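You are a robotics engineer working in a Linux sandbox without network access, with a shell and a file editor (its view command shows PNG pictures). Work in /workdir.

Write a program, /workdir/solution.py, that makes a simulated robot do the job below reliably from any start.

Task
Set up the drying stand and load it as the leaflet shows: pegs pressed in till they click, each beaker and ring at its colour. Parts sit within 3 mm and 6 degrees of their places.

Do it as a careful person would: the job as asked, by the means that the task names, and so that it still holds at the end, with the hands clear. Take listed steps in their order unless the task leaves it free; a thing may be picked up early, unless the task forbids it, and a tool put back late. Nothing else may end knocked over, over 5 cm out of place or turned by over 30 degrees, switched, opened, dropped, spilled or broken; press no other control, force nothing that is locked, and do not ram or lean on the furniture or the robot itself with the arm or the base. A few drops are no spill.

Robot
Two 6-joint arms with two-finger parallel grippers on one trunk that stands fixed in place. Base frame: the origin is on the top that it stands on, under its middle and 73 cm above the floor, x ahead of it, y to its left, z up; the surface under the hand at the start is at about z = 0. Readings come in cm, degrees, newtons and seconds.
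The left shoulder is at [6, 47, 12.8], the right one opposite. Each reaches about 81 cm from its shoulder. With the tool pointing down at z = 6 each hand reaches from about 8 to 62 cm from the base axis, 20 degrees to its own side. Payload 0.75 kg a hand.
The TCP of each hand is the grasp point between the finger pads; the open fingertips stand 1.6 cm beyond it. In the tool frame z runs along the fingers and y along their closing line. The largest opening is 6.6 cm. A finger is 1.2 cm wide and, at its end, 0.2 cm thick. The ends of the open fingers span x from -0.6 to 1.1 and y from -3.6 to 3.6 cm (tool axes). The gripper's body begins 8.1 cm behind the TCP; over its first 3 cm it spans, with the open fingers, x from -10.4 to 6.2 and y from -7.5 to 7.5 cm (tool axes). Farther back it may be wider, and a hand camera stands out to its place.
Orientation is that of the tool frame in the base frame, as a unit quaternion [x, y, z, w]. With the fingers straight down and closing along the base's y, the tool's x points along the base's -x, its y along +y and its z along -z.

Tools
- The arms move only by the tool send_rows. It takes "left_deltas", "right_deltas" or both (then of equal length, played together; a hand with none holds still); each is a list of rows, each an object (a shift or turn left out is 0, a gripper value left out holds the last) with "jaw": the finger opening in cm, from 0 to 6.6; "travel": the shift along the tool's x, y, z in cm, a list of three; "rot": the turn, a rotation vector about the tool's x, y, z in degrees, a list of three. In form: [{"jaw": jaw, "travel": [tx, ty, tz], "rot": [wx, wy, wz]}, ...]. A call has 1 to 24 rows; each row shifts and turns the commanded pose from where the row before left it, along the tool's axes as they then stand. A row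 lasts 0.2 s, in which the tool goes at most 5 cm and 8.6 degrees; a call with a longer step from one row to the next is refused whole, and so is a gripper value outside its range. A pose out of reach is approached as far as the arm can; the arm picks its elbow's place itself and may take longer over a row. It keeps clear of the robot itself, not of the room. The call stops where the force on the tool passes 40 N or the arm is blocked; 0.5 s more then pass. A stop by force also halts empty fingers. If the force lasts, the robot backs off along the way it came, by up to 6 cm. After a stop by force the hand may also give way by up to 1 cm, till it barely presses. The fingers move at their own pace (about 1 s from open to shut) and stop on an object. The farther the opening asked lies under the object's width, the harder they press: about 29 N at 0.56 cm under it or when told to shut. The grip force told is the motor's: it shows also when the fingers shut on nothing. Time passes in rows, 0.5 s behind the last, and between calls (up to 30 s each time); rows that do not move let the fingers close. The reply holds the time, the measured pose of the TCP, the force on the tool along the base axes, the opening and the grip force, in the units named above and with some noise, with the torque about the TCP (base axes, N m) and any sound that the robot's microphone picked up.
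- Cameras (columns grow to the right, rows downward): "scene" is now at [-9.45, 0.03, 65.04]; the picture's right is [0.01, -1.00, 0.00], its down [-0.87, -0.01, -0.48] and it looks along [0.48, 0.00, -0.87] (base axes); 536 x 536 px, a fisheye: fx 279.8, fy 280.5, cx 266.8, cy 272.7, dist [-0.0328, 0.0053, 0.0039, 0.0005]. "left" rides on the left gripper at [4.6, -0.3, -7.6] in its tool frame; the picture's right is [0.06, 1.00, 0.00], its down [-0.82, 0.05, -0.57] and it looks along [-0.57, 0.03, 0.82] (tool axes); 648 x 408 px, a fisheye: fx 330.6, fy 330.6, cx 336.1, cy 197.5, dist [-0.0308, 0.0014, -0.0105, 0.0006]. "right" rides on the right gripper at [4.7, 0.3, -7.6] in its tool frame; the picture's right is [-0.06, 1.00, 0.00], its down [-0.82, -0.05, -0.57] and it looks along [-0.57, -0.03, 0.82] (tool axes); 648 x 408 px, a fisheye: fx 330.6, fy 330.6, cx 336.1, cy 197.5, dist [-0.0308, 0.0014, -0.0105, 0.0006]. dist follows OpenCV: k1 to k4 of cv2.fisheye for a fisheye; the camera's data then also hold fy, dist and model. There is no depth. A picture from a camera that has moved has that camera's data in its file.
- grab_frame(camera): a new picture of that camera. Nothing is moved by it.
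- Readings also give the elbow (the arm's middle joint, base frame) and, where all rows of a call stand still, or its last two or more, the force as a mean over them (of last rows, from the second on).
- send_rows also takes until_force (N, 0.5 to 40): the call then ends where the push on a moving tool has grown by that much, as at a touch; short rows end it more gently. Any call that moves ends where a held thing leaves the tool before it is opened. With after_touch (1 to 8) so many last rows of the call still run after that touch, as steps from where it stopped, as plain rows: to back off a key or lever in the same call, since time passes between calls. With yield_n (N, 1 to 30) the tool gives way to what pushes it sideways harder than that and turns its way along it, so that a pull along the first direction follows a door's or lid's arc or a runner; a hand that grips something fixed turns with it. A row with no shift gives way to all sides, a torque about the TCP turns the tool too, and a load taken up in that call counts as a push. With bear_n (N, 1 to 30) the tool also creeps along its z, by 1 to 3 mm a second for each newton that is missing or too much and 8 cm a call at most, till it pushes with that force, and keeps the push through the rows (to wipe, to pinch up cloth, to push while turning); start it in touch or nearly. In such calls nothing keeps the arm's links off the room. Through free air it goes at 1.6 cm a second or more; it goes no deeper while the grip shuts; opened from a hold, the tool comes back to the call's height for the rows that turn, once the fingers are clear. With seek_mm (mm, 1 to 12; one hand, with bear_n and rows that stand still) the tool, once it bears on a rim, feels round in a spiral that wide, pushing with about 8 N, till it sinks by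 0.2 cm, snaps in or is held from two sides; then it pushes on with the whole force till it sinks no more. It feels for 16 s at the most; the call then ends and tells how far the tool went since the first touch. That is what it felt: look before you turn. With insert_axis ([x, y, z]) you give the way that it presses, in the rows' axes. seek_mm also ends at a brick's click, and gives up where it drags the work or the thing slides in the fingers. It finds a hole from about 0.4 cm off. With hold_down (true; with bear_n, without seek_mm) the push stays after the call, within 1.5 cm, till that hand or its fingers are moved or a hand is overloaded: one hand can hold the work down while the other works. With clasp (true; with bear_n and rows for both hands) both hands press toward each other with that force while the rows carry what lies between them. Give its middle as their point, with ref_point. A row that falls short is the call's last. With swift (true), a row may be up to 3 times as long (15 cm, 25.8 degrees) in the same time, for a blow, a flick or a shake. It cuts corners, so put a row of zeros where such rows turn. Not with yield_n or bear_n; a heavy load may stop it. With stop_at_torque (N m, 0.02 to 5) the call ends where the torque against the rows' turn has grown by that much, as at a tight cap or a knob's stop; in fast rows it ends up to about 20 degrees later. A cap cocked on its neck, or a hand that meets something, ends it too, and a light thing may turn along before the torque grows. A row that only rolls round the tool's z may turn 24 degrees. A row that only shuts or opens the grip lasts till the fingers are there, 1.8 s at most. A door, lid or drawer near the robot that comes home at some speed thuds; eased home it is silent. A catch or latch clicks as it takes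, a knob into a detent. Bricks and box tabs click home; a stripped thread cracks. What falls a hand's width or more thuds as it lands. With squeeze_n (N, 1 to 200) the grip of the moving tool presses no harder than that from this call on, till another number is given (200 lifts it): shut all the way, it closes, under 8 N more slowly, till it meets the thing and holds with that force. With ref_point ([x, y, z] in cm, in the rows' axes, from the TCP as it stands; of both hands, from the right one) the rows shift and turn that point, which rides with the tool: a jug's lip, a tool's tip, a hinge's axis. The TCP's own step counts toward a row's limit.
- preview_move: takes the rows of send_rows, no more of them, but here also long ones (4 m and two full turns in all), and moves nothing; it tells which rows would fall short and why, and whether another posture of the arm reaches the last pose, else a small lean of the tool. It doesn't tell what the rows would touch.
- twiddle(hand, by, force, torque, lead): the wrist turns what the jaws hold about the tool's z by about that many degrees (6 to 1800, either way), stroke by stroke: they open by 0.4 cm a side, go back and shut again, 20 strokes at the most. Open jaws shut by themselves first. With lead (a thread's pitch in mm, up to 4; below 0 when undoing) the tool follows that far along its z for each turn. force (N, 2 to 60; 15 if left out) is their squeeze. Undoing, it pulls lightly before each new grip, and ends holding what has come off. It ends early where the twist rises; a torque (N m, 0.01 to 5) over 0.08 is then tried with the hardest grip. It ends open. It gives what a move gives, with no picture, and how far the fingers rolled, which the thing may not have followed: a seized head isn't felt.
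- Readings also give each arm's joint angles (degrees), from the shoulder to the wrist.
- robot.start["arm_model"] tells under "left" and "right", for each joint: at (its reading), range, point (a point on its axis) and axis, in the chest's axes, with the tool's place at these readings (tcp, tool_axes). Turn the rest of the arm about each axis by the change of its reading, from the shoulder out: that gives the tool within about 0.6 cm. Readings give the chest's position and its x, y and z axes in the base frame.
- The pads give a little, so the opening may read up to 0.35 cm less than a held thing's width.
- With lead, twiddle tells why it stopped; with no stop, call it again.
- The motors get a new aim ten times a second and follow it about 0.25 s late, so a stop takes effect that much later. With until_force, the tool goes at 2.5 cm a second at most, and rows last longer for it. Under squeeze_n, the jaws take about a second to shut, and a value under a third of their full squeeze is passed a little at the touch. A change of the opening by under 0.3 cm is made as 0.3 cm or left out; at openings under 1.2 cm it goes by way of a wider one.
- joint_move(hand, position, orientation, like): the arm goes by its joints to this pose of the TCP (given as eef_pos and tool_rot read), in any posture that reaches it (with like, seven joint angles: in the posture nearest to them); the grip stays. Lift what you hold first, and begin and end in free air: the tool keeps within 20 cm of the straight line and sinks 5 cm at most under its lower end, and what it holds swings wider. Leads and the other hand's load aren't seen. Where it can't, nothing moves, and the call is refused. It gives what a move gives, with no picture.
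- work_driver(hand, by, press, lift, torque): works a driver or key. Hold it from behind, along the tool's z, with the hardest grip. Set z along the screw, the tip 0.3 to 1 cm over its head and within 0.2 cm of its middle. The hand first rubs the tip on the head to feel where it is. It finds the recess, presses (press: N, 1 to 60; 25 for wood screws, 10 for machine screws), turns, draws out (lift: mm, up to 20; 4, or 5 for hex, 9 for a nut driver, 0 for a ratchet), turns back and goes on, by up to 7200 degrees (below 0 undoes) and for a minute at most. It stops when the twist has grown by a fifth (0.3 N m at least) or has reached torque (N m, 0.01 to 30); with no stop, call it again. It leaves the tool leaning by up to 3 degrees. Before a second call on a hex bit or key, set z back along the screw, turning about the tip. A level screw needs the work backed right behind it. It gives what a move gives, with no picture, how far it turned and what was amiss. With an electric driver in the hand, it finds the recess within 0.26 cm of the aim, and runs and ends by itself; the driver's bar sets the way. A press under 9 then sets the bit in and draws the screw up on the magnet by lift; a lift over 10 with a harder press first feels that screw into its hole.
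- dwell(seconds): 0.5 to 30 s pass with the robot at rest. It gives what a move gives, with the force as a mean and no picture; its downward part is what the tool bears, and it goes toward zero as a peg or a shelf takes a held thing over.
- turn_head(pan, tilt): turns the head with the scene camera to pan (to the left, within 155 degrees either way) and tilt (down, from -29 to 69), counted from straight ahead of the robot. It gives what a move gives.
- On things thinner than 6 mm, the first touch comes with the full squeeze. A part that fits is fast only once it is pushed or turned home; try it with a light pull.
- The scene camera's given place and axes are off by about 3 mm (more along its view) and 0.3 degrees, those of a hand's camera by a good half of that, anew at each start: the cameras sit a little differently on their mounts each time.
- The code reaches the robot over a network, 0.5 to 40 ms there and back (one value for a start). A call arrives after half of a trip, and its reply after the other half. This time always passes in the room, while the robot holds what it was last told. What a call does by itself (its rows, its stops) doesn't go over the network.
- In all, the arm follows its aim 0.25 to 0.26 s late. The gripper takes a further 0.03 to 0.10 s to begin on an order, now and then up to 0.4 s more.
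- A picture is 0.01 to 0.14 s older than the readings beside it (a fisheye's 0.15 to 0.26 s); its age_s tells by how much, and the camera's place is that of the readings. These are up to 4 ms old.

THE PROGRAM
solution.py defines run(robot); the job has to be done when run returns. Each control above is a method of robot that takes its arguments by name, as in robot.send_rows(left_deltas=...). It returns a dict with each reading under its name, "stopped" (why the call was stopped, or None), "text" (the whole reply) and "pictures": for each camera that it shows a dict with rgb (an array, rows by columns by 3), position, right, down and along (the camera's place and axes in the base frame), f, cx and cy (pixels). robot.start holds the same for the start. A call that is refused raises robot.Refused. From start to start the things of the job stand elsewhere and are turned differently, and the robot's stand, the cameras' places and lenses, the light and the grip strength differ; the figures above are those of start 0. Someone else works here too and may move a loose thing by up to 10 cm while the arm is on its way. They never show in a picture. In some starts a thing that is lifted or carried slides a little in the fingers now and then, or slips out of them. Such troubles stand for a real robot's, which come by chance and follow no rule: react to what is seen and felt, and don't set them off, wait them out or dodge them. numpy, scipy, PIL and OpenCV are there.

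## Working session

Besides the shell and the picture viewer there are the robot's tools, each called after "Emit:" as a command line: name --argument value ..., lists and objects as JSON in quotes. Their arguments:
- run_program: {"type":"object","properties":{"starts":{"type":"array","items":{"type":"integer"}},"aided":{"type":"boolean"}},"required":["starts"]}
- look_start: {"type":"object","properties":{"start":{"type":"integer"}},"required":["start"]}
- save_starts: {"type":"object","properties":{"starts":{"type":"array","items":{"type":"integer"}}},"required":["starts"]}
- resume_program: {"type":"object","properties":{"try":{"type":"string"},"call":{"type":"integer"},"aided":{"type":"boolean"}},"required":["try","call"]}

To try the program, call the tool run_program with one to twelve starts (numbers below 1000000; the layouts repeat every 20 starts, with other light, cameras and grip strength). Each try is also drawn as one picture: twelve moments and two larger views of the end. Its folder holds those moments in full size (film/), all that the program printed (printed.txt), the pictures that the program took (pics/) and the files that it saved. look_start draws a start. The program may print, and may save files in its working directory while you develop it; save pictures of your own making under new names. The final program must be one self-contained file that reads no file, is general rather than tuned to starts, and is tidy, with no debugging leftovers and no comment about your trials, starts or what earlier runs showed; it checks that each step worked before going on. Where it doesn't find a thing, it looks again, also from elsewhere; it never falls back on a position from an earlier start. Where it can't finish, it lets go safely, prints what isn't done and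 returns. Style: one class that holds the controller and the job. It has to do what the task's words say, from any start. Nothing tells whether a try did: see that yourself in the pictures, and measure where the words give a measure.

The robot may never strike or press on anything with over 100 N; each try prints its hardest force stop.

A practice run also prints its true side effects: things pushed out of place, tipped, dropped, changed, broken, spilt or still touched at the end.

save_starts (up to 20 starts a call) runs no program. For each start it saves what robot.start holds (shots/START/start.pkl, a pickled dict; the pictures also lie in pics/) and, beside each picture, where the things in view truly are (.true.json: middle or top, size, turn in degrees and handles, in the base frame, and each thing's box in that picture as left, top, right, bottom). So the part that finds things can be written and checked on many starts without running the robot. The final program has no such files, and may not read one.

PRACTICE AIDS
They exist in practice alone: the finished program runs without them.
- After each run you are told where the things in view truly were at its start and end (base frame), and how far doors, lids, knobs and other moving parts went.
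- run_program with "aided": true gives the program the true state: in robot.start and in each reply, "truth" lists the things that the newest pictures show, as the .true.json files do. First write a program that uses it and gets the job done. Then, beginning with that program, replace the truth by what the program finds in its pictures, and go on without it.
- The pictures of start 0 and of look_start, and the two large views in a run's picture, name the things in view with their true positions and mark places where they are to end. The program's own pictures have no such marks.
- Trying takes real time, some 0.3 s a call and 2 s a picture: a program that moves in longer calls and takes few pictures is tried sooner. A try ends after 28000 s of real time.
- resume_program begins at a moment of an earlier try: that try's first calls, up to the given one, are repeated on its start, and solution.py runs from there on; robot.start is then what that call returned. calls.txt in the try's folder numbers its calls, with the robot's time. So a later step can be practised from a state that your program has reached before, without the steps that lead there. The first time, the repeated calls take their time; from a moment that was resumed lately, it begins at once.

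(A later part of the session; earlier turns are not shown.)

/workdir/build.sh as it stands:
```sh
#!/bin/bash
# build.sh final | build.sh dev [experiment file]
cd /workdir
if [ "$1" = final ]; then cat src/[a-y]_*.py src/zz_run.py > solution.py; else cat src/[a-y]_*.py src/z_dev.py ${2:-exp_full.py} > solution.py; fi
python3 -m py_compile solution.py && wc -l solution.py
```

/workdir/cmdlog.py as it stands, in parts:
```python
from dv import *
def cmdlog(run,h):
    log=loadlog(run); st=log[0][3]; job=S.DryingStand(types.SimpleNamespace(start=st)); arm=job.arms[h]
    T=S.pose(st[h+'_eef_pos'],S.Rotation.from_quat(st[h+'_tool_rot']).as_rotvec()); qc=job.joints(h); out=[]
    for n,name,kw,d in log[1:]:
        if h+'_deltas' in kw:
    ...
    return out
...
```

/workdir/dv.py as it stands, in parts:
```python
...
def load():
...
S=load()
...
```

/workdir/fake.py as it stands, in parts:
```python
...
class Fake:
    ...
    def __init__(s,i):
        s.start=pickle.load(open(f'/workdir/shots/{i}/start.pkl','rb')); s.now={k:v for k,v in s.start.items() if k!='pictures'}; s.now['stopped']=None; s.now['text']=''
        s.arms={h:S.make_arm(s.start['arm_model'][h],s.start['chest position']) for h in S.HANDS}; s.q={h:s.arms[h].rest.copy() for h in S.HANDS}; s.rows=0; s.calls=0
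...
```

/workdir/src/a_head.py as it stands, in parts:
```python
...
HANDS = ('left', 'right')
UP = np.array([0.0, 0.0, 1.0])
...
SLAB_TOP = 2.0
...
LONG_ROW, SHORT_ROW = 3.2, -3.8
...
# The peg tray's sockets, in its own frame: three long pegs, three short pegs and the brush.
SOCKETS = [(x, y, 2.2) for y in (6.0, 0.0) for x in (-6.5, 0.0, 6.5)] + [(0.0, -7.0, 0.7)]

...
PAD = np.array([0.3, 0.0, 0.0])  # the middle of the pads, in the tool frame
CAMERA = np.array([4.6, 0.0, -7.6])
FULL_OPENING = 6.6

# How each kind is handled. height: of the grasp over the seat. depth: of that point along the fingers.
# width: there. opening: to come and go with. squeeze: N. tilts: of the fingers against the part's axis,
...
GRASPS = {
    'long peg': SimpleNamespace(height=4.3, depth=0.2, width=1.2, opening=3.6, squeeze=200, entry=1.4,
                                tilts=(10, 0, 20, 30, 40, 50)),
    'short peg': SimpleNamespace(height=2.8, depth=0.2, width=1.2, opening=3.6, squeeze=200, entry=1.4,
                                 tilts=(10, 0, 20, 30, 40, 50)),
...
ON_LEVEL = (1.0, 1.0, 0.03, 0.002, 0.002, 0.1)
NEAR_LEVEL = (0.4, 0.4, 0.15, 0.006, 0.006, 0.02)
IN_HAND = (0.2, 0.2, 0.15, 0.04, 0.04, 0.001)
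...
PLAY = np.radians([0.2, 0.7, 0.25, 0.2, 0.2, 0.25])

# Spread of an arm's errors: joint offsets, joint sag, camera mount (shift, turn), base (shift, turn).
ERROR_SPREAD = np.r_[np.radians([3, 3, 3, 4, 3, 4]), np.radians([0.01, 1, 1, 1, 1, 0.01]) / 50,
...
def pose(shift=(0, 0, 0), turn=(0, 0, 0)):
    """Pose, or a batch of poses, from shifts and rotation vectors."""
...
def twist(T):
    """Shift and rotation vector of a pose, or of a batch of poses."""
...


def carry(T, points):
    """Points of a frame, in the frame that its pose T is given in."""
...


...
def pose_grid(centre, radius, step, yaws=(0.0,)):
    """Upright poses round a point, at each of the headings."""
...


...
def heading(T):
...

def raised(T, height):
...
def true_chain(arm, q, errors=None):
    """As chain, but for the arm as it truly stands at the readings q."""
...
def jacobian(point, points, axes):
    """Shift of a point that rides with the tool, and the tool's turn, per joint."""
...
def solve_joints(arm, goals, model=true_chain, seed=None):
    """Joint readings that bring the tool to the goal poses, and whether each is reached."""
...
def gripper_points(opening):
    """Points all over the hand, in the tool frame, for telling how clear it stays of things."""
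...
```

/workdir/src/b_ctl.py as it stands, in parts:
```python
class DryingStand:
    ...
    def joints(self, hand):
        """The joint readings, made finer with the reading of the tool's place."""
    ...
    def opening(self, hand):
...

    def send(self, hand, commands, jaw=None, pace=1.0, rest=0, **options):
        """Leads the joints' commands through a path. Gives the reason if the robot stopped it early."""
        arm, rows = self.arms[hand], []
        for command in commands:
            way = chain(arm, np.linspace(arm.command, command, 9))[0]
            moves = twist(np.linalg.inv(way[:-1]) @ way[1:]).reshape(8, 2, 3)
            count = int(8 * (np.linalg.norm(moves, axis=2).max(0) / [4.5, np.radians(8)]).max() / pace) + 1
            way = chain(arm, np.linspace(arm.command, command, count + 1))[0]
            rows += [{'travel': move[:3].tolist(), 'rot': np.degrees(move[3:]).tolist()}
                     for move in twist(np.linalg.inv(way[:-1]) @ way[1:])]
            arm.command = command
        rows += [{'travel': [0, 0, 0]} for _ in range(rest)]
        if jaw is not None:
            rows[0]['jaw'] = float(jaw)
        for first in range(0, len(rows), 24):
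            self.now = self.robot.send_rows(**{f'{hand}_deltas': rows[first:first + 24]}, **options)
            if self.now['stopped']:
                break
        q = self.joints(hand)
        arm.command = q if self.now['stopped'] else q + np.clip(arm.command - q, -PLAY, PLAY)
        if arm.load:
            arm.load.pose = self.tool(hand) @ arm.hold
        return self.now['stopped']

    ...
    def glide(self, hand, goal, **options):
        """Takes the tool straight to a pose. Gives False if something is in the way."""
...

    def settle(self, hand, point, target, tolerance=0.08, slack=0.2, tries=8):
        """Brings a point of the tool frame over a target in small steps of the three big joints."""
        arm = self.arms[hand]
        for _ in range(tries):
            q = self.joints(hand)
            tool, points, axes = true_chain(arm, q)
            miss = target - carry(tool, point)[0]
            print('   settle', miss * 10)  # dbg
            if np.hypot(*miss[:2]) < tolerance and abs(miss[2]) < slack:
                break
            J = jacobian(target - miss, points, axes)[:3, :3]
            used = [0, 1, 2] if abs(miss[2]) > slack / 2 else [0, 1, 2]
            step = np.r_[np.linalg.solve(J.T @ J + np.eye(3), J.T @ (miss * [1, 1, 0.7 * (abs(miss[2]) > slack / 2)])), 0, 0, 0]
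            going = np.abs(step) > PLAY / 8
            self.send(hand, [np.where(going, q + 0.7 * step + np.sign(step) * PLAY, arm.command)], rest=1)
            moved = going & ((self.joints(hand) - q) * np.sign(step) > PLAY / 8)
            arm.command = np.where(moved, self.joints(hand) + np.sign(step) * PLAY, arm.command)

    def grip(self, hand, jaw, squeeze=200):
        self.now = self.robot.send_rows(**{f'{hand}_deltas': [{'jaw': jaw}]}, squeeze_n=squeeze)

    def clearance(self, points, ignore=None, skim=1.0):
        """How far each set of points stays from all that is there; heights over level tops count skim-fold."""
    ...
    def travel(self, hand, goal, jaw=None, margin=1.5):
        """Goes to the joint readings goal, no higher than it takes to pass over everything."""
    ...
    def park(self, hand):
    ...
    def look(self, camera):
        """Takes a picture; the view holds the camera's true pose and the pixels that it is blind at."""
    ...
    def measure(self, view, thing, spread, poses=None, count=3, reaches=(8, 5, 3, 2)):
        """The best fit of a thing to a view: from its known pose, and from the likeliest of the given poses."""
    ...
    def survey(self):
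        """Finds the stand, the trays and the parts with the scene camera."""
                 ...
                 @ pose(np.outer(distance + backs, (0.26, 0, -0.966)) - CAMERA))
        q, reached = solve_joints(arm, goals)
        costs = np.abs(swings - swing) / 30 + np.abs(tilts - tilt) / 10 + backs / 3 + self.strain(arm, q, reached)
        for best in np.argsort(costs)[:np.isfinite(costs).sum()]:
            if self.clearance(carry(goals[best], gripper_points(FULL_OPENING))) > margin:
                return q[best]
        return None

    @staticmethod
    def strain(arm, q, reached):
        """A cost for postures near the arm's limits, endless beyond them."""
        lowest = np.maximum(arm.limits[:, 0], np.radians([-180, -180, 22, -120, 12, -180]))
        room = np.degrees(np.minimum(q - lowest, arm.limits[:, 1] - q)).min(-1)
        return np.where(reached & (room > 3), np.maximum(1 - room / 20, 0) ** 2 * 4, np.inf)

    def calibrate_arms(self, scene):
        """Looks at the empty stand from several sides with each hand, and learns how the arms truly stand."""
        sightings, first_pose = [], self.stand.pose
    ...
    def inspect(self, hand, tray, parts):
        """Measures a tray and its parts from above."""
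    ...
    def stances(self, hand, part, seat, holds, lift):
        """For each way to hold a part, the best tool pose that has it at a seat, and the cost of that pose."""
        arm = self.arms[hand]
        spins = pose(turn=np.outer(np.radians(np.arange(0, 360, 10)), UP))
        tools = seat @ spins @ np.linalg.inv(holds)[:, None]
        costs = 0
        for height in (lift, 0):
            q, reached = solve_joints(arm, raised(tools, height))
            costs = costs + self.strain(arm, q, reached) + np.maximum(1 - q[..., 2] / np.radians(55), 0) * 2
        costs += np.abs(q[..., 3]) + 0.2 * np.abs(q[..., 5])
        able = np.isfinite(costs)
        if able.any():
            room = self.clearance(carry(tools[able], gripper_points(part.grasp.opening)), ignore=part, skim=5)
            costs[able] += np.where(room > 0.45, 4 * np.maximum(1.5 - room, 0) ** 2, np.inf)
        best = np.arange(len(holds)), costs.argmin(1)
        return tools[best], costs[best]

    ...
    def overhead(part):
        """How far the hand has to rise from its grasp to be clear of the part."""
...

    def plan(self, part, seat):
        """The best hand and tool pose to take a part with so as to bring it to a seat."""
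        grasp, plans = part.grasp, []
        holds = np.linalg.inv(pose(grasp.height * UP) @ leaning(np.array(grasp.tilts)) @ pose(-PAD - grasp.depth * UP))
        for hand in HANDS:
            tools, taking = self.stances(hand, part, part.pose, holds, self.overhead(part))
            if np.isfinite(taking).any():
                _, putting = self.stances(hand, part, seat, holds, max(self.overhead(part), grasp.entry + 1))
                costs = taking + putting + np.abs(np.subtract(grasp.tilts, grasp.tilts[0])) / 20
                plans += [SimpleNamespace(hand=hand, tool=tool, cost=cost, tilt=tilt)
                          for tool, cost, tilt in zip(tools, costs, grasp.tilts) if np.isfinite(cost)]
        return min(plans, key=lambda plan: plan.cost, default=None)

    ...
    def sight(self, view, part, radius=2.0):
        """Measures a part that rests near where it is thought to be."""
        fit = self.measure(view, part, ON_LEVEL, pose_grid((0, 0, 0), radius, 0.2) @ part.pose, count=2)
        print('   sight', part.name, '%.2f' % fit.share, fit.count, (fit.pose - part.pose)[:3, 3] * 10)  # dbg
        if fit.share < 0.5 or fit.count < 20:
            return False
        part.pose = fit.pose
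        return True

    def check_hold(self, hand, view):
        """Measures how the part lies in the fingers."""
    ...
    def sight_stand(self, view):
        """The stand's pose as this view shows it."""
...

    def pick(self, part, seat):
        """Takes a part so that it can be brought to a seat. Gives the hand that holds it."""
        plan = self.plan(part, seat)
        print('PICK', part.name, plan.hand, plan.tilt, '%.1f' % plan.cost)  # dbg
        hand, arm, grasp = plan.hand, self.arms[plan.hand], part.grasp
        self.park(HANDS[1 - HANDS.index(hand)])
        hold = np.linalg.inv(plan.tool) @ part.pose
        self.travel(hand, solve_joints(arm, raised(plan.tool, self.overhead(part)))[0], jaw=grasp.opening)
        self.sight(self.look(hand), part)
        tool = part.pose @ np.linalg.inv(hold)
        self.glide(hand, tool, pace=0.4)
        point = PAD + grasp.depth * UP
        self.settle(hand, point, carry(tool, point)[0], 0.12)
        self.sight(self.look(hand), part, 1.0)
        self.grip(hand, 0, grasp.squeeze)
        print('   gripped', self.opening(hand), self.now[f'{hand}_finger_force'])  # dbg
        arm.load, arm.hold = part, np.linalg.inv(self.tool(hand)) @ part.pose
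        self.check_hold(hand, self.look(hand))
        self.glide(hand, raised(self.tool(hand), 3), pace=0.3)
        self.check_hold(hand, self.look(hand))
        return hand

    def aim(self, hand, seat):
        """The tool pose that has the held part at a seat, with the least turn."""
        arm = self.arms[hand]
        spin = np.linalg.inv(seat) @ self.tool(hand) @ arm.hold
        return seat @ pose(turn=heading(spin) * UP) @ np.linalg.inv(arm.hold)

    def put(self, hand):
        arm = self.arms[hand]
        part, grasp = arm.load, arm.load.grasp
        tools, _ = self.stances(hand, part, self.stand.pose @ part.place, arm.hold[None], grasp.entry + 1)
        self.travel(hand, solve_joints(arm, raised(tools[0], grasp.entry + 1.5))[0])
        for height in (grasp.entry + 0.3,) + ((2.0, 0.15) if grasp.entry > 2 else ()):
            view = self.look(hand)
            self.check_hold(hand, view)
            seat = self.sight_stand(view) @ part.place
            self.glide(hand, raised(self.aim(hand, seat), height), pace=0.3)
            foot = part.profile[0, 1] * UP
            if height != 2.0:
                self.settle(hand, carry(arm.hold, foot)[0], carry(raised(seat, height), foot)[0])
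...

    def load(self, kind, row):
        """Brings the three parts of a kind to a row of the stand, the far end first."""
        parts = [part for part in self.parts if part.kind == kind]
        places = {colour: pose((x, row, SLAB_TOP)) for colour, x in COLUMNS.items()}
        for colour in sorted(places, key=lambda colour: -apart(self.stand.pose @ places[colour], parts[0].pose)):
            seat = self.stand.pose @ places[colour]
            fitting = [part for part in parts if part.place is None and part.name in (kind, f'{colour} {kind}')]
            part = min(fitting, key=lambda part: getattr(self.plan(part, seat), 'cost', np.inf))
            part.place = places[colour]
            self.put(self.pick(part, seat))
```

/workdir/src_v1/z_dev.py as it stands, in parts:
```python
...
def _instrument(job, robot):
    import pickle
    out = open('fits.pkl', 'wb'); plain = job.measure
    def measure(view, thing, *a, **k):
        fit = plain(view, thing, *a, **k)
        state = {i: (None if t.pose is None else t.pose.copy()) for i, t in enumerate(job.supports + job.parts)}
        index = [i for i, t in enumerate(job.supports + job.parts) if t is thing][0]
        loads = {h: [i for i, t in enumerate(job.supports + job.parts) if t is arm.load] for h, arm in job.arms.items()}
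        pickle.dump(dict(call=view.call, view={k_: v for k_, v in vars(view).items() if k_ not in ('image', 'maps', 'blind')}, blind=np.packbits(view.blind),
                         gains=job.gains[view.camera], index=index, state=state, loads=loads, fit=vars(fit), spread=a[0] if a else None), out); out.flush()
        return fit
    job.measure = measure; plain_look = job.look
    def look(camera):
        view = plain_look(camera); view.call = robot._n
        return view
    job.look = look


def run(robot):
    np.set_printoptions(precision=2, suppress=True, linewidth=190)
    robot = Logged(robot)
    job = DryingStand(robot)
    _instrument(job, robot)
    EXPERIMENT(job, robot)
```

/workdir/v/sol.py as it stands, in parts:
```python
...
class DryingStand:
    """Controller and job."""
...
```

View /workdir/start0/pics/000_scene.png

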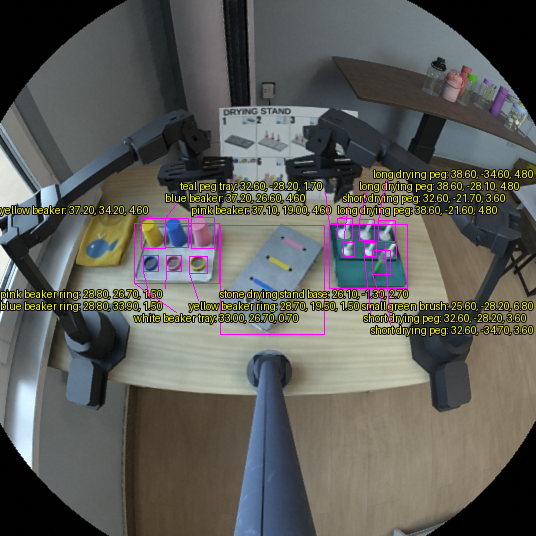

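```bash
cd /workdir && cat > t27.py <<'E'
from dv import *
st=pickle.load(open('shots/3/start.pkl','rb')); job=S.DryingStand(types.SimpleNamespace(start=st)); a=job.arms['right']
print(a.points,a.axes,a.rest_tool,np.degrees(a.rest),np.degrees(a.limits),sep='\n')
E
python3 t27.py; python3 cmdlog.py 006 right | sed -n 12,45p; cat t18.py
```

```text
[[  6.01 -46.99   7.99]
 [  6.01 -46.99  12.79]
 [ 15.52 -34.5   39.04]
 [ 27.6  -18.65  40.78]
 [ 33.64 -10.73  41.64]
 [ 33.56 -10.87  31.17]]
[[ 0.    0.    1.  ]
 [-0.8   0.61  0.  ]
 [-0.8   0.61  0.  ]
 [ 0.6   0.79  0.09]
 [-0.8   0.61 -0.  ]
 [-0.01 -0.01 -1.  ]]
[[ -1.    -0.    -0.01  33.51]
 [ -0.     1.    -0.01 -11.01]
 [  0.01  -0.01  -1.    21.67]
 [  0.     0.     0.     1.  ]]
[52.7  19.66 65.37 -0.18 95.85 52.41]
[[-175.  175.]
 [-104.   70.]
 [   2.  178.]
 [-175.  175.]
 [-105.  126.]
 [-175.  175.]]
 41  4 dcmd [  0.10   4.33   4.60  -0.28  -8.89  -0.16] dq [ -0.04   4.07   4.77  -0.08  -9.21  -0.10] e [ 0.25  0.71 -0.03 -0.69  0.28  0.46] [0.6, 0.3, 5.1]
 43  1 dcmd [  0.00   0.00  -0.00   0.00  -0.00  -0.00] dq [ -0.03   0.14   0.04   0.09   0.31   0.00] e [ 0.28  0.57 -0.07 -0.77 -0.03  0.46] [-4.3, -2.3, 0.8]
 45  5 dcmd [  0.08  -3.95  -3.20  -0.08   6.04   0.20] dq [  0.06  -2.51  -2.71  -0.02   5.70  -0.20] e [ 0.30 -0.86 -0.56 -0.84  0.31  0.86] [1.3, 0.7, -6.1]
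 47 16 dcmd [ 46.50  25.11 -33.49   2.63   6.99  -8.04] dq [ 46.94  23.73 -33.58   1.32   7.21  -7.20] e [-0.14  0.52 -0.48  0.47  0.09  0.02] [-3.0, -7.2, 0.2]
 49  3 dcmd [ -0.45  -1.44   3.11   1.23  -4.18  -0.90] dq [ -0.42  -0.07   2.32   1.09  -3.76  -0.90] e [-0.18 -0.85  0.31  0.61 -0.33  0.02] [3.3, 11.8, -0.3]
 50  2 dcmd [  0.41  -0.17   0.12  -0.00   0.00   0.00] dq [  0.01   0.02   0.20   0.00  -0.11  -0.00] e [ 0.22 -1.04  0.23  0.60 -0.22  0.02] [4.8, 13.8, -0.9]
 51  2 dcmd [  0.12  -0.19   0.04  -0.00   0.00   0.00] dq [  0.12   0.02  -0.03   0.01  -0.03   0.20] e [ 0.21 -1.24  0.29  0.59 -0.19 -0.18] [4.3, 10.1, -4.2]
 52  2 dcmd [  0.02  -0.21   0.08  -0.00  -0.00   0.00] dq [  0.10  -0.35   0.10   0.00  -0.02  -0.10] e [ 0.13 -1.10  0.28  0.59 -0.17 -0.08] [5.6, 14.4, -1.6]
 54  3 dcmd [ -0.00  -0.00   0.00   0.00  -0.00  -0.00] dq [ -0.00   0.06   2.20   0.50  -5.19  -0.50] e [ 0.14 -1.16 -1.92  0.09  5.02  0.42] [1.6, 8.7, 12.1]
 56  1 dcmd [ -0.00  -0.00   0.00  -0.00  -0.00   0.00] dq [ -0.69   0.29   0.74  -0.20   0.23  -0.10] e [ 0.82 -1.45 -2.66  0.29  4.78  0.52] [-0.8, 1.2, 3.0]
 57  5 dcmd [  0.01  -1.89  -5.10  -0.54   8.23   0.52] dq [ -0.06  -0.99  -3.25  -0.12   7.46  -0.20] e [ 0.89 -2.35 -4.51 -0.13  5.55  1.24] [0.6, 2.1, -6.9]
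 58  3 dcmd [  0.09  -1.47  -2.15  -0.29   0.38   0.86] dq [ -0.00  -2.01  -1.63  -0.80   0.58   1.10] e [ 0.98 -1.81 -5.03  0.37  5.36  1.00] [1.3, 5.5, -3.8]
 60 12 dcmd [-36.74 -19.27  28.59  -2.29  -2.04   9.56] dq [-36.90 -19.19  26.42  -1.30  -2.19   9.60] e [ 1.14 -1.88 -2.86 -0.62  5.51  0.96] [1.1, 0.0, 5.3]
 62  5 dcmd [  0.31   3.48   5.67  -0.91  -8.75  -1.11] dq [  0.22   4.60   4.48  -1.09  -8.65  -1.00] e [ 1.22 -3.00 -1.66 -0.44  5.41  0.85] [0.8, 0.5, 4.3]
 63  2 dcmd [  0.14  -1.17  -0.16  -0.02   0.06   0.01] dq [  0.04  -0.13   0.21  -0.08  -0.28  -0.40] e [ 1.32 -4.04 -2.04 -0.37  5.75  1.27] [8.8, 5.5, -3.2]
 64  2 dcmd [  0.12  -0.14  -0.21  -0.01   0.01   0.00] dq [ -0.00  -0.07  -0.01  -0.00   0.08  -0.00] e [ 1.45 -4.11 -2.24 -0.38  5.67  1.27] [4.1, 3.2, -6.2]
 65  2 dcmd [  0.12  -0.10  -0.08  -0.00   0.01   0.00] dq [  0.06  -0.03  -0.03  -0.02   0.25   0.20] e [ 1.51 -4.19 -2.29 -0.37  5.42  1.08] [2.4, 1.1, -6.4]
 66  2 dcmd [  0.08   0.02  -0.16  -0.00  -0.00   0.00] dq [  0.00  -0.23  -0.01   0.10  -0.19  -0.30] e [ 1.59 -3.95 -2.44 -0.47  5.61  1.38] [6.0, 3.9, -2.9]
 68  1 dcmd [ -0.00  -0.00  -0.00   0.00   0.00  -0.00] dq [  0.25  -0.01  -0.00   0.02   0.10   0.30] e [ 1.34 -3.94 -2.44 -0.49  5.51  1.08] [2.2, 0.3, 0.9]
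 70  4 dcmd [  0.07  -2.31  -3.54  -0.08   5.86   0.12] dq [  0.01  -2.94  -2.48  -0.14   5.34  -0.10] e [ 1.41 -3.31 -3.50 -0.44  6.04  1.29] [1.0, 0.6, -7.3]
 72 13 dcmd [ 28.95  24.34 -32.29   2.15   5.76  -6.56] dq [ 29.60  21.79 -31.24   1.44   6.28  -6.10] e [ 0.76 -0.76 -4.55  0.28  5.51  0.83] [-5.4, -11.8, -2.1]
 74  3 dcmd [ -0.62   0.21   2.70   0.97  -3.02  -0.98] dq [ -0.75   0.55   1.29   0.98  -2.13  -1.10] e [ 0.88 -1.09 -3.14  0.26  4.62  0.95] [1.2, 1.3, 3.8]
 75  2 dcmd [  0.37   0.01   0.04  -0.00   0.01  -0.00] dq [  0.08   0.07   0.04  -0.00  -0.06   0.30] e [ 1.17 -1.15 -3.14  0.27  4.68  0.65] [1.2, 0.9, 3.0]
 77  3 dcmd [ -0.00  -0.00   0.00   0.00  -0.00  -0.00] dq [  0.22   0.85   2.17   0.51  -6.24  -0.20] e [ 0.95 -2.00 -5.30 -0.24 10.92  0.85] [-3.5, -6.5, -2.8]
 79  1 dcmd [ -0.00  -0.00   0.00   0.00  -0.00  -0.00] dq [  0.03   0.02  -0.02   0.11  -0.02  -0.10] e [ 0.92 -2.02 -5.28 -0.35 10.95  0.95] [1.8, 4.7, 1.2]
 80  6 dcmd [  0.05  -1.25  -8.42  -0.32   8.88   0.62] dq [ -0.00  -2.16  -4.98  -0.60   7.93   1.00] e [ 0.97 -1.11 -8.72 -0.07 11.89  0.57] [1.5, 3.2, -6.0]
 81  2 dcmd [  0.04  -0.33  -0.28   0.27  -0.31  -0.43] dq [  0.02  -0.69   0.06   0.28  -0.46  -0.40] e [ 0.99 -0.74 -9.05 -0.08 12.05  0.54] [5.0, 8.0, -2.4]
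 83 10 dcmd [-20.55 -17.00  25.17  -5.04   0.52  15.66] dq [-21.23 -16.39  23.43  -3.28  -0.26  15.30] e [ 1.67 -1.35 -7.31 -1.84 12.83  0.90] [-2.6, -2.0, 1.2]
 85  5 dcmd [  0.37   2.26   6.92  -0.74  -8.82   0.94] dq [  0.47   4.21   4.25  -0.81  -8.23   1.10] e [ 1.57 -3.31 -4.64 -1.77 12.24  0.74] [1.3, 0.9, 4.4]
 87  1 dcmd [ -0.00   0.00   0.00  -0.00   0.00   0.00] dq [  0.10   0.04   0.14  -0.30  -0.05   0.10] e [ 1.47 -3.34 -4.78 -1.47 12.29  0.64] [2.4, 2.5, 6.1]
 89  5 dcmd [  0.24  -2.19  -5.11  -0.03   5.82  -0.12] dq [  0.05  -2.57  -2.37   0.08   5.11  -0.10] e [ 1.66 -2.96 -7.52 -1.58 13.00  0.62] [1.3, 1.2, -7.6]
 91  9 dcmd [ 11.91  23.70 -31.96   5.17   6.35 -22.93] dq [ 12.40  20.87 -31.97   4.44   8.03 -23.10] e [ 1.17 -0.13 -7.51 -0.85 11.32  0.79] [-6.2, -9.7, -0.8]
 93  2 dcmd [ -0.88  -0.38   2.84   1.44  -2.40  -1.02] dq [ -0.77   0.28   0.81   1.51  -1.48  -1.30] e [ 1.06 -0.79 -5.48 -0.92 10.40  1.07] [0.9, 1.5, 4.5]
 94  2 dcmd [  0.39  -0.26   1.17   0.12  -0.56   0.53] dq [  0.09   0.02   0.89   0.07  -0.52   0.20] e [ 1.36 -1.07 -5.21 -0.86 10.36  1.40] [1.5, 0.6, 4.0]
from dv import *
import fake, io, contextlib
for i in map(int,sys.argv[1:]) if len(sys.argv)>1 else range(20):
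    r=fake.Fake(i); job=S.DryingStand(r)
    with contextlib.redirect_stdout(io.StringIO()): job.survey()
    out='%2d %4d '%(i,np.degrees(S.heading(job.stand.pose))); t=time.time()
    cols=sorted(S.COLUMNS.items(),key=lambda c:-S.carry(job.stand.pose,np.array([c[1],0,0.]))[0,1])
    for kind,row in (('long peg',S.LONG_ROW),('short peg',S.SHORT_ROW),('beaker',S.LONG_ROW),('ring',S.SHORT_ROW)):
        left=[p for p in job.parts if p.kind==kind]
        for c,x in (cols if 'peg' in kind else cols[::-1]):
            seat=job.stand.pose@S.pose((x,row,2)); opts=[(job.plan(p,seat),p) for p in left if 'peg' in kind or c in p.name]
            pl,p=min(opts,key=lambda o:o[0].cost if o[0] else 1e9); left=[q for q in left if q is not p]; p.pose=seat
            out+=(' %s%2d:%4.1f'%(pl.hand[0],pl.tilt,pl.cost) if pl else '  ------ ')
        out+=' |'
    pl=job.plan(job.parts[-1],job.stand.pose@S.pose((*S.CUP,2))); out+=(' %s%2d:%4.1f'%(pl.hand[0],pl.tilt,pl.cost) if pl else ' ----')
    print(out,'%.0fs'%(time.time()-t),flush=True)
```

```bash
cd /workdir && cp -r src src_v2 && python3 - <<'E'
import re
h=open('src/a_head.py').read()
h=h.replace("height=4.3, depth=0.2, width=1.2, opening=3.6, squeeze=200, entry=1.4","height=3.7, depth=0.2, width=1.2, opening=3.6, squeeze=200, entry=1.3")
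h=h.replace("height=2.8, depth=0.2, width=1.2, opening=3.6, squeeze=200, entry=1.4","height=2.8, depth=0.2, width=1.2, opening=3.6, squeeze=200, entry=1.3")
h=h.replace("tilts=(10, 0, 20, 30, 40, 50)),\n    'short peg'","tilts=(0, 10, 20, 30, 40, 50)),\n    'short peg'")
h=h.replace("tilts=(10, 0, 20, 30, 40, 50)),\n    'beaker'","tilts=(0, 10, 20, 30, 40, 50)),\n    'beaker'")
h=h.replace("FULL_OPENING = 6.6\n","FULL_OPENING = 6.6\nRETREAT = np.array([1.5, 0.0, -6.0])  # from a grasp to where the hand camera sees the whole part\n")
h=h.replace("NEAR_LEVEL =","RESTING = (1.0, 1.0, 0.25, 0.01, 0.01, 0.001)\nNEAR_LEVEL =")
h=h.replace("# Spread of an arm's errors","STIFFNESS = np.array([50.0, 175.0, 170.0, 70.0, 70.0, 70.0]) * 100  # of the joints, N cm a radian\n\n# Spread of an arm's errors")
h=h.replace("SOCKETS = [(x, y, 2.2)","SOCKETS = [(x, y, 2.1)")
open('src/a_head.py','w').write(h)

c=open('src/b_ctl.py').read()
c=c.replace("def send(self, hand, commands, jaw=None, pace=1.0, rest=0, **options):","def send(self, hand, commands, jaw=None, pace=1.0, rest=0, pressing=False, **options):")
c=c.replace("""        arm.command = q if self.now['stopped'] else q + np.clip(arm.command - q, -PLAY, PLAY)
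""","""        if self.now['stopped']:
            arm.command = q
        elif not pressing:
            arm.command = q + np.clip(arm.command - q, -PLAY, PLAY)
""")
a=c.index("    def settle("); b=c.index("    def grip(")
c=c[:a]+'''    def settle(self, hand, point, target, tolerance=0.06, slack=0.15, tries=8):
        """Brings a point of the tool frame to a target in small steps of as few joints as it takes."""
        arm = self.arms[hand]
        for _ in range(tries):
            q = self.joints(hand)
            tool, points, axes = true_chain(arm, q)
            miss = target - carry(tool, point)[0]
            print('   settle', miss * 10)  # dbg
            if np.hypot(*miss[:2]) < tolerance and abs(miss[2]) < slack:
                break
            J, step = jacobian(target - miss, points, axes)[:3], np.zeros(6)
            used = [0, 4, 1] if abs(np.linalg.det(J[:2, [0, 4]])) > 0.3 * abs(np.linalg.det(J[:2, [0, 2]])) + 100 else [0, 2, 1]
            count = 3 if abs(miss[2]) > 0.7 * slack else 2
            step[used[:count]] = np.linalg.solve(J[:count, used[:count]], miss[:count] * [1, 1, 0.7][:count])
            going = np.abs(step) > np.radians(0.03)
            self.send(hand, [np.where(going, q + 0.7 * step + np.sign(step) * PLAY, arm.command)], rest=1)
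            moved = going & ((self.joints(hand) - q) * np.sign(step) > PLAY / 8)
            arm.command = np.where(moved, self.joints(hand) + np.sign(step) * PLAY, arm.command)

'''+c[b:]
c=c.replace("""        for height in (lift, 0):
            q, reached = solve_joints(arm, raised(tools, height))
""","""        for goals in (raised(tools, lift), tools @ pose(RETREAT), tools):
            q, reached = solve_joints(arm, goals)
""")
c=c.replace("""            room = self.clearance(carry(tools[able], gripper_points(part.grasp.opening)), ignore=part, skim=5)
""","""            shape = gripper_points(part.grasp.opening)
            shape = np.vstack([shape, shape[::3] + RETREAT / 2, shape[1::3] + RETREAT])
            room = self.clearance(carry(tools[able], shape), ignore=part, skim=5)
""")
a=c.index("    @staticmethod\n    def overhead"); b=c.index("    def plan(")
c=c[:a]+c[b:]
c=c.replace("part.pose, holds, self.overhead(part))","part.pose, holds, 3.5)").replace("max(self.overhead(part), grasp.entry + 1)","grasp.entry + 1.5")
c=c.replace("fit = self.measure(view, part, ON_LEVEL, pose_grid((0, 0, 0), radius, 0.2) @ part.pose, count=2)","fit = self.measure(view, part, RESTING, pose_grid((0, 0, 0), radius, 0.2) @ part.pose, count=2)")
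a=c.index("    def pick("); b=c.index("    def load(")
c=c[:a]+'''    def pick(self, part, seat):
        """Takes a part so that it can be brought to a seat. Gives the hand that holds it."""
        plan = self.plan(part, seat)
        print('PICK', part.name, plan.hand, plan.tilt, '%.1f' % plan.cost)  # dbg
        hand, arm, grasp = plan.hand, self.arms[plan.hand], part.grasp
        self.park(HANDS[1 - HANDS.index(hand)])
        hold = np.linalg.inv(plan.tool) @ part.pose
        self.travel(hand, solve_joints(arm, plan.tool @ pose(RETREAT))[0], jaw=grasp.opening)
        self.sight(self.look(hand), part)
        tool = part.pose @ np.linalg.inv(hold)
        self.glide(hand, tool, pace=0.4)
        point = PAD + grasp.depth * UP
        self.settle(hand, point, carry(tool, point)[0], 0.1, 0.2)
        self.grip(hand, 0, grasp.squeeze)
        print('   gripped', self.opening(hand), self.now[f'{hand}_finger_force'])  # dbg
        arm.load, arm.hold = part, np.linalg.inv(self.tool(hand)) @ part.pose
        self.glide(hand, raised(self.tool(hand), 3), pace=0.3)
        self.check_hold(hand, self.look(hand))
        return hand

    def aim(self, hand, seat):
        """The tool pose that has the held part at a seat, with the least turn."""
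        arm = self.arms[hand]
        spin = np.linalg.inv(seat) @ self.tool(hand) @ arm.hold
        return seat @ pose(turn=heading(spin) * UP) @ np.linalg.inv(arm.hold)

    def report(self, label, hand, place, look=True):  # dbg
        arm = self.arms[hand]  # dbg
        part, seat = arm.load, self.stand.pose @ place  # dbg
        print('  ', label, 'read', twist(np.linalg.inv(seat) @ part.pose)[:3] * 10, 'lean', (np.linalg.inv(seat) @ part.pose)[:2, 2] * 57, 'e', np.degrees(arm.command - self.joints(hand)), self.now[f'{hand}_ft_force'], self.now[f'{hand}_moment'])  # dbg
        if look:  # dbg
            view = self.look(hand)  # dbg
            fit = self.measure(view, part, IN_HAND)  # dbg
            seen = np.linalg.inv(self.sight_stand(view) @ place) @ fit.pose  # dbg
            print('  ', label, 'SEEN %.2f' % fit.share, seen[:3, 3] * 10, 'lean', seen[:2, 2] * 57, 'slip', twist(np.linalg.inv(part.pose) @ fit.pose) * [10, 10, 10, 57, 57, 57])  # dbg

    def press(self, hand, place):
        """Pushes the held peg straight down, harder and harder, till it clicks."""
        arm = self.arms[hand]
        start, trim = self.tool(hand), np.zeros(6)
        for force in np.arange(3, 37, 3):
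            q = self.joints(hand)
            tool, points, axes = true_chain(arm, q)
            goal = solve_joints(arm, raised(start, tool[2, 3] - start[2, 3]), seed=q)[0]
            torque = -force * jacobian(arm.load.pose[:3, 3], points, axes)[2]
            trim += (goal - q) * [0.7, 0, 0.7, 0.7, 0.7, 0]
            lead = torque / STIFFNESS + np.sign(torque) * PLAY * [0, 1, 0, 0, 0, 0]
            self.send(hand, [goal + lead + trim], rest=2, pressing=True)
            print('   F', force, 'goal-q', np.degrees(goal - self.joints(hand)), 'trim', np.degrees(trim))  # dbg
            self.report('press', hand, place, force % 6 == 0)  # dbg
            if 'click' in self.now['text'] or self.now['stopped']:
                break
        self.send(hand, [self.joints(hand)], rest=1, pace=0.3)
        self.report('eased', hand, place)  # dbg

    def put(self, hand):
        arm = self.arms[hand]
        part, grasp = arm.load, arm.load.grasp
        tools, _ = self.stances(hand, part, self.stand.pose @ part.place, arm.hold[None], grasp.entry + 1.5)
        self.travel(hand, solve_joints(arm, raised(tools[0], grasp.entry + 1.5))[0])
        foot = part.profile[0, 1] * UP
        view = self.look(hand)
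        self.check_hold(hand, view)
        seat = self.sight_stand(view) @ part.place
        self.glide(hand, raised(self.aim(hand, seat), grasp.entry + 0.35), pace=0.3)
        self.settle(hand, carry(arm.hold, foot)[0], carry(raised(seat, grasp.entry + 0.3), foot)[0])
        self.report('over', hand, part.place)  # dbg
        self.settle(hand, carry(arm.hold, foot)[0], carry(raised(seat, 0.6), foot)[0], tries=4)
        self.report('entered', hand, part.place)  # dbg
        self.press(hand, part.place)
        self.grip(hand, grasp.opening)
        arm.load, part.pose = None, self.stand.pose @ part.place
        self.glide(hand, self.tool(hand) @ pose(RETREAT), pace=0.4)
        view = self.look(hand)
        seat = self.sight_stand(view) @ part.place
        self.sight(view, part)
        print('   PLACED', twist(np.linalg.inv(seat) @ part.pose)[:3] * 10)  # dbg

'''+c[b:]
open('src/b_ctl.py','w').write(c)

d=open('src/z_dev.py').read()
d=d.replace("def run(robot):",'''def _save(job, robot):
    import pickle
    state = {k: v for k, v in vars(job).items() if k not in ('robot', 'now') and not callable(v)}
    pickle.dump(state, open(f'state_{robot._n}.pkl', 'wb'))
    print('   (state', robot._n, ')')


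def _restore(job, path):
    import pickle
    vars(job).update(pickle.load(open(path, 'rb')))


def run(robot):''')
d=d.replace("    job.look = look\n","""    job.look = look
    for name in ('pick', 'put'):
        def wrap(*a, _f=getattr(job, name), **k):
            _save(job, robot)
            return _f(*a, **k)
        setattr(job, name, wrap)
""")
open('src/z_dev.py','w').write(d)
E
cat > exp_p.py <<'E'


def EXPERIMENT(job, robot):
    scene = job.survey()
    job.calibrate_arms(scene)
    job.inspect('right', job.peg_tray, job.parts[:6] + job.parts[-1:])
    job.load('long peg', LONG_ROW)
    job.park('right')
E
./build.sh dev exp_p.py; cat t19.py
```

```text
1033 solution.py
from dv import *
import fake
r=fake.Fake(3); job=S.DryingStand(r); job.survey()
S.DryingStand.measure=lambda s,view,thing,*a,**k: types.SimpleNamespace(pose=thing.pose,share=1.,count=100)
job.load('long peg',S.LONG_ROW); job.load('ring',S.SHORT_ROW); print(r.calls,r.rows)
```

```bash
cd /workdir && sed -i "s/; job.load('ring',S.SHORT_ROW)//" t19.py && sed -i "s/s.now\['stopped'\]=None;/s.now['stopped']=None; /" fake.py && time python3 t19.py | tail -32
```

```text
   press SEEN 1.00 [ -0.36   8.12 -75.25] lean [-0.61 -1.79] slip [ 0.  0.  0.  0. -0. -0.]
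   F 15 goal-q [ 0.02 -2.72 -2.33  0.01  4.03 -0.02] trim [-0.17  0.    0.82  0.2  -3.72  0.  ]
   press read [  -0.21    8.7  -112.76] lean [-0.51 -1.5 ] e [-0.16  0.63 -0.13  0.21  0.15 -0.02] [-0.9, -0.9, -0.5] [0.03, -0.01, 0.01]
   F 18 goal-q [ 0.02 -3.26 -1.69  0.01  4.31 -0.02] trim [-0.16  0.   -0.03  0.21 -4.01  0.  ]
   press read [  -0.36    8.38 -152.07] lean [-0.37 -1.13] e [-0.14  0.62 -0.11  0.22  0.14 -0.02] [-0.9, -0.9, -0.5] [0.03, -0.01, 0.01]
   stand 1.00 100 [-0.  0.  0. -0.  0. -0.]
   press SEEN 1.00 [  -0.36    8.38 -152.07] lean [-0.37 -1.13] slip [-0. -0.  0.  0. -0.  0.]
   F 21 goal-q [ 0.02 -3.8  -0.62  0.01  4.09 -0.02] trim [-0.15  0.   -1.28  0.21 -3.8   0.  ]
   press read [  -0.63    7.65 -191.48] lean [-0.27 -0.85] e [-0.13  0.61 -0.09  0.23  0.13 -0.02] [-0.9, -0.9, -0.5] [0.03, -0.01, 0.01]
   F 24 goal-q [ 0.02 -4.35  0.63  0.01  3.55 -0.02] trim [-0.13  0.   -2.71  0.22 -3.27  0.  ]
   press read [  -0.84    7.07 -230.5 ] lean [-0.22 -0.7 ] e [-0.11  0.6  -0.07  0.24  0.12 -0.02] [-0.9, -0.9, -0.5] [0.03, -0.01, 0.01]
   stand 1.00 100 [-0.  0.  0. -0.  0. -0.]
   press SEEN 1.00 [  -0.84    7.07 -230.5 ] lean [-0.22 -0.7 ] slip [ 0.  0. -0.  0. -0.  0.]
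   F 27 goal-q [ 0.02 -4.89  1.98  0.01  2.84 -0.02] trim [-0.12  0.   -4.23  0.23 -2.56  0.  ]
   press read [  -0.94    6.77 -268.96] lean [-0.19 -0.62] e [-0.1   0.59 -0.05  0.24  0.11 -0.02] [-0.9, -0.9, -0.5] [0.03, -0.01, 0.01]
   F 30 goal-q [ 0.02 -5.43  3.45  0.01  1.98 -0.01] trim [-0.11  0.   -5.89  0.23 -1.7   0.  ]
   press read [  -1.      6.57 -306.41] lean [-0.17 -0.54] e [-0.09  0.58 -0.04  0.24  0.11 -0.01] [-0.9, -0.9, -0.5] [0.03, -0.01, 0.01]
   stand 1.00 100 [-0.  0.  0. -0.  0. -0.]
   press SEEN 1.00 [  -1.      6.57 -306.41] lean [-0.17 -0.54] slip [ 0.  0.  0. -0.  0. -0.]
   F 33 goal-q [ 0.02 -5.98  5.21  0.    0.89  0.01] trim [-0.09  0.   -7.84  0.24 -0.62  0.  ]
   press read [  -1.13    6.14 -341.53] lean [-0.13 -0.43] e [-0.07  0.57 -0.01  0.24  0.09  0.01] [-0.9, -0.9, -0.5] [0.03, -0.01, 0.01]
   F 36 goal-q [ 0.02 -6.54  7.54 -0.01 -0.62  0.03] trim [ -0.08   0.   -10.39   0.24   0.87   0.  ]
   press read [  -1.49    5.   -371.28] lean [-0.05 -0.19] e [-0.06  0.55  0.04  0.23  0.06  0.04] [-0.9, -0.9, -0.5] [0.03, -0.01, 0.01]
   stand 1.00 100 [-0.  0.  0. -0.  0. -0.]
   press SEEN 1.00 [  -1.49    5.   -371.28] lean [-0.05 -0.19] slip [-0. -0.  0. -0.  0. -0.]
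   eased read [  -3.39    0.29 -365.84] lean [0.36 0.36] e [-0.07  0.58 -0.02  0.2   0.09  0.03] [-0.9, -0.9, -0.5] [0.03, -0.01, 0.01]
   stand 1.00 100 [-0.  0.  0. -0.  0. -0.]
   eased SEEN 1.00 [  -3.39    0.29 -365.84] lean [0.36 0.36] slip [-0.  0.  0. -0.  0.  0.]
   stand 1.00 100 [-0.  0.  0. -0.  0. -0.]
   sight long peg 1.00 100 [0. 0. 0.]
   PLACED [ 0. -0.  0.]
118 393
real	0m10.571s
user	0m9.832s
sys	0m0.761s
```

```bash
cd /workdir && python3 - <<'E'
c=open('src/b_ctl.py').read()
c=c.replace("""        start, trim = self.tool(hand), np.zeros(6)
""","""        start, trim, way = self.tool(hand), np.zeros(6), arm.load.pose[2, 3] - SLAB_TOP
""")
c=c.replace("raised(start, tool[2, 3] - start[2, 3])","raised(start, max(tool[2, 3] - start[2, 3], -way))")
open('src/b_ctl.py','w').write(c)
E
./build.sh dev exp_p.py
```

```text
1033 solution.py
```

Emit:
run_program --starts '[3]' --aided true

```text
start 3: the program ran to its end; ended at 192 s after 176 calls; force stops 3, the hardest at 50 N; side effects: none; picture: runs/007_start3/film.png
truly, at the start (base frame, cm): stone drying stand base middle [28.9, 2.8, 2.7], turned 164.0 degrees; pink beaker middle [37.2, 22.5, 4.6], turned -94.0 degrees; pink beaker ring middle [29.3, 30.6, 1.5], turned -94.0 degrees; yellow beaker middle [38.1, 37.7, 4.6], turned -94.0 degrees; yellow beaker ring middle [28.8, 23.5, 1.5], turned -94.0 degrees; blue beaker middle [37.7, 30.1, 4.6], turned -94.0 degrees; blue beaker ring middle [29.7, 37.8, 1.5], turned -94.0 degrees; small green brush middle [26.4, -28.3, 6.8], turned -81.0 degrees; long drying peg middle [38.3, -19.9, 4.8], turned -81.0 degrees; short drying peg middle [32.3, -20.8, 3.6], turned -81.0 degrees; long drying peg middle [39.2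, -26.4, 4.8], turned -81.0 degrees; short drying peg middle [33.3, -27.3, 3.6], turned -81.0 degrees; long drying peg middle [40.2, -32.8, 4.8], turned -81.0 degrees; short drying peg middle [34.3, -33.7, 3.6], turned -81.0 degrees; teal peg tray middle [33.3, -27.3, 1.7], turned -81.0 degrees; white beaker tray middle [33.5, 30.4, 0.7], turned -94.0 degrees
truly, at the end (base frame, cm): stone drying stand base middle [21.7, 5.7, 2.7], turned 163.0 degrees; pink beaker middle [37.2, 22.5, 4.6], turned -94.0 degrees; pink beaker ring middle [29.3, 30.6, 1.5], turned -94.0 degrees; yellow beaker middle [38.1, 37.7, 4.6], turned -94.0 degrees; yellow beaker ring middle [28.8, 23.5, 1.5], turned -94.0 degrees; blue beaker middle [37.7, 30.1, 4.6], turned -94.0 degrees; blue beaker ring middle [29.7, 37.8, 1.5], turned -94.0 degrees; small green brush middle [26.4, -28.3, 6.8], turned -81.0 degrees; long drying peg middle [38.3, -19.9, 4.8], turned -81.0 degrees; short drying peg middle [32.3, -20.8, 3.6], turned -81.0 degrees; long drying peg middle [39.2, -26.4, 4.8], turned -81.0 degrees; short drying peg middle [33.3, -27.3, 3.6], turned -81.0 degrees; long drying peg middle [40.2, -32.8, 4.8], turned -81.0 degrees; short drying peg middle [34.3, -33.7, 3.6], turned -81.0 degrees; white beaker tray middle [33.5, 30.4, 0.7], turned -94.0 degrees; teal peg tray middle [33.3, -27.3, 1.7], turned -81.0 degrees
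1   4.78 -24.07] lean [-0.42 -3.09] slip [-0.01  0.01  0.   -0.   -0.   -0.  ]
[165] None ['stops so far: 2, the hardest at 50 N']
   F 27 goal-q [-0.04 -2.52 -0.08  0.09 -0.07 -0.3 ] trim [-0.04  0.   -1.57  0.12 -0.03  0.  ]
   press read [  0.87   4.93 -23.6 ] lean [-0.48 -3.  ] e [-0.18  2.82  0.88  0.21 -0.43 -0.3 ] [-2.7, -6.3, 21.9] [-0.29, 0.26, -0.04]
[166] None ['stops so far: 2, the hardest at 50 N']
   F 30 goal-q [ 0.09 -2.52 -0.08 -0.2  -0.06 -0.2 ] trim [-0.06  0.   -1.62  0.19 -0.08  0.  ]
   press read [  0.94   4.91 -23.61] lean [-0.77 -2.95] e [-0.1   3.34  1.11 -0.02 -0.51 -0.2 ] [-4.6, -8.1, 26.9] [0.12, 0.07, -0.01]
[167 right]
   stand 0.88 50 [ 0.31 -0.37  0.52  0.   -0.05 -0.18]
   press SEEN 0.00 [  0.45   5.06 -24.05] lean [-0.72 -2.94] slip [ 0.1  -0.05 -0.01  0.    0.01  0.  ]
[168] None ['stops so far: 2, the hardest at 50 N']
   F 33 goal-q [ 0.09 -2.84  0.5  -0.2  -0.68 -0.2 ] trim [-0.    0.   -1.67  0.04 -0.13  0.  ]
   press read [  0.92   5.1  -23.58] lean [-0.84 -3.29] e [-0.04  3.54  1.91 -0.19 -1.2  -0.2 ] [-9.4, -17.6, 29.7] [0.24, 0.2, -0.05]
[169] stopped in row 3 (right hand): the force on the tool passed its limit at 48 N (the readings are from after the stop); the commanded pose is now the measured one ['stops so far: 3, the hardest at 50 N', 'stopped in row 3 (right hand): the force on the tool passed its limit at 48 N (the readings are from after the stop); the commanded pose is now the measured one']
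   F 36 goal-q [ 0.22 -2.86  0.57 -0.03 -0.89 -0.1 ] trim [ 0.06  0.   -1.32 -0.1  -0.6   0.  ]
   press read [ -0.82   6.   -23.33] lean [-0.71 -3.48] e [0. 0. 0. 0. 0. 0.] [-3.6, -7.4, -0.8] [0.26, -0.17, 0.05]
[170 right]
   stand 0.82 51 [-0.73  0.44  0.35  0.05 -0.07 -0.24]
   press SEEN 0.01 [ -0.85   4.98 -23.48] lean [-0.55 -3.41] slip [ 0.45  0.41  0.12  0.05 -0.05  0.  ]
[171] None ['stops so far: 3, the hardest at 50 N']
   eased read [ -0.82   6.   -23.23] lean [-0.71 -3.47] e [-0.    0.01  0.    0.   -0.01 -0.  ] [-3.7, -7.8, -1.0] [0.27, -0.15, 0.08]
[172 right]
   stand 0.87 52 [ 0.52 -0.23  0.4  -0.   -0.05 -0.14]
   eased SEEN 0.00 [ -1.44   5.98 -23.53] lean [-0.65 -3.48] slip [-0.  0.  0.  0. -0. -0.]
[173] None ['stops so far: 3, the hardest at 50 N']
[174] None ['stops so far: 3, the hardest at 50 N']
[175 right]
   stand 0.93 99 [ 0.3   0.04  0.65  0.04 -0.04 -0.08]
   sight long peg 0.01 1 [ 0.11 -0.3  -0.01]
   PLACED [-0.34 -0.17 -0.6 ]
[176] None ['stops so far: 3, the hardest at 50 N']
```

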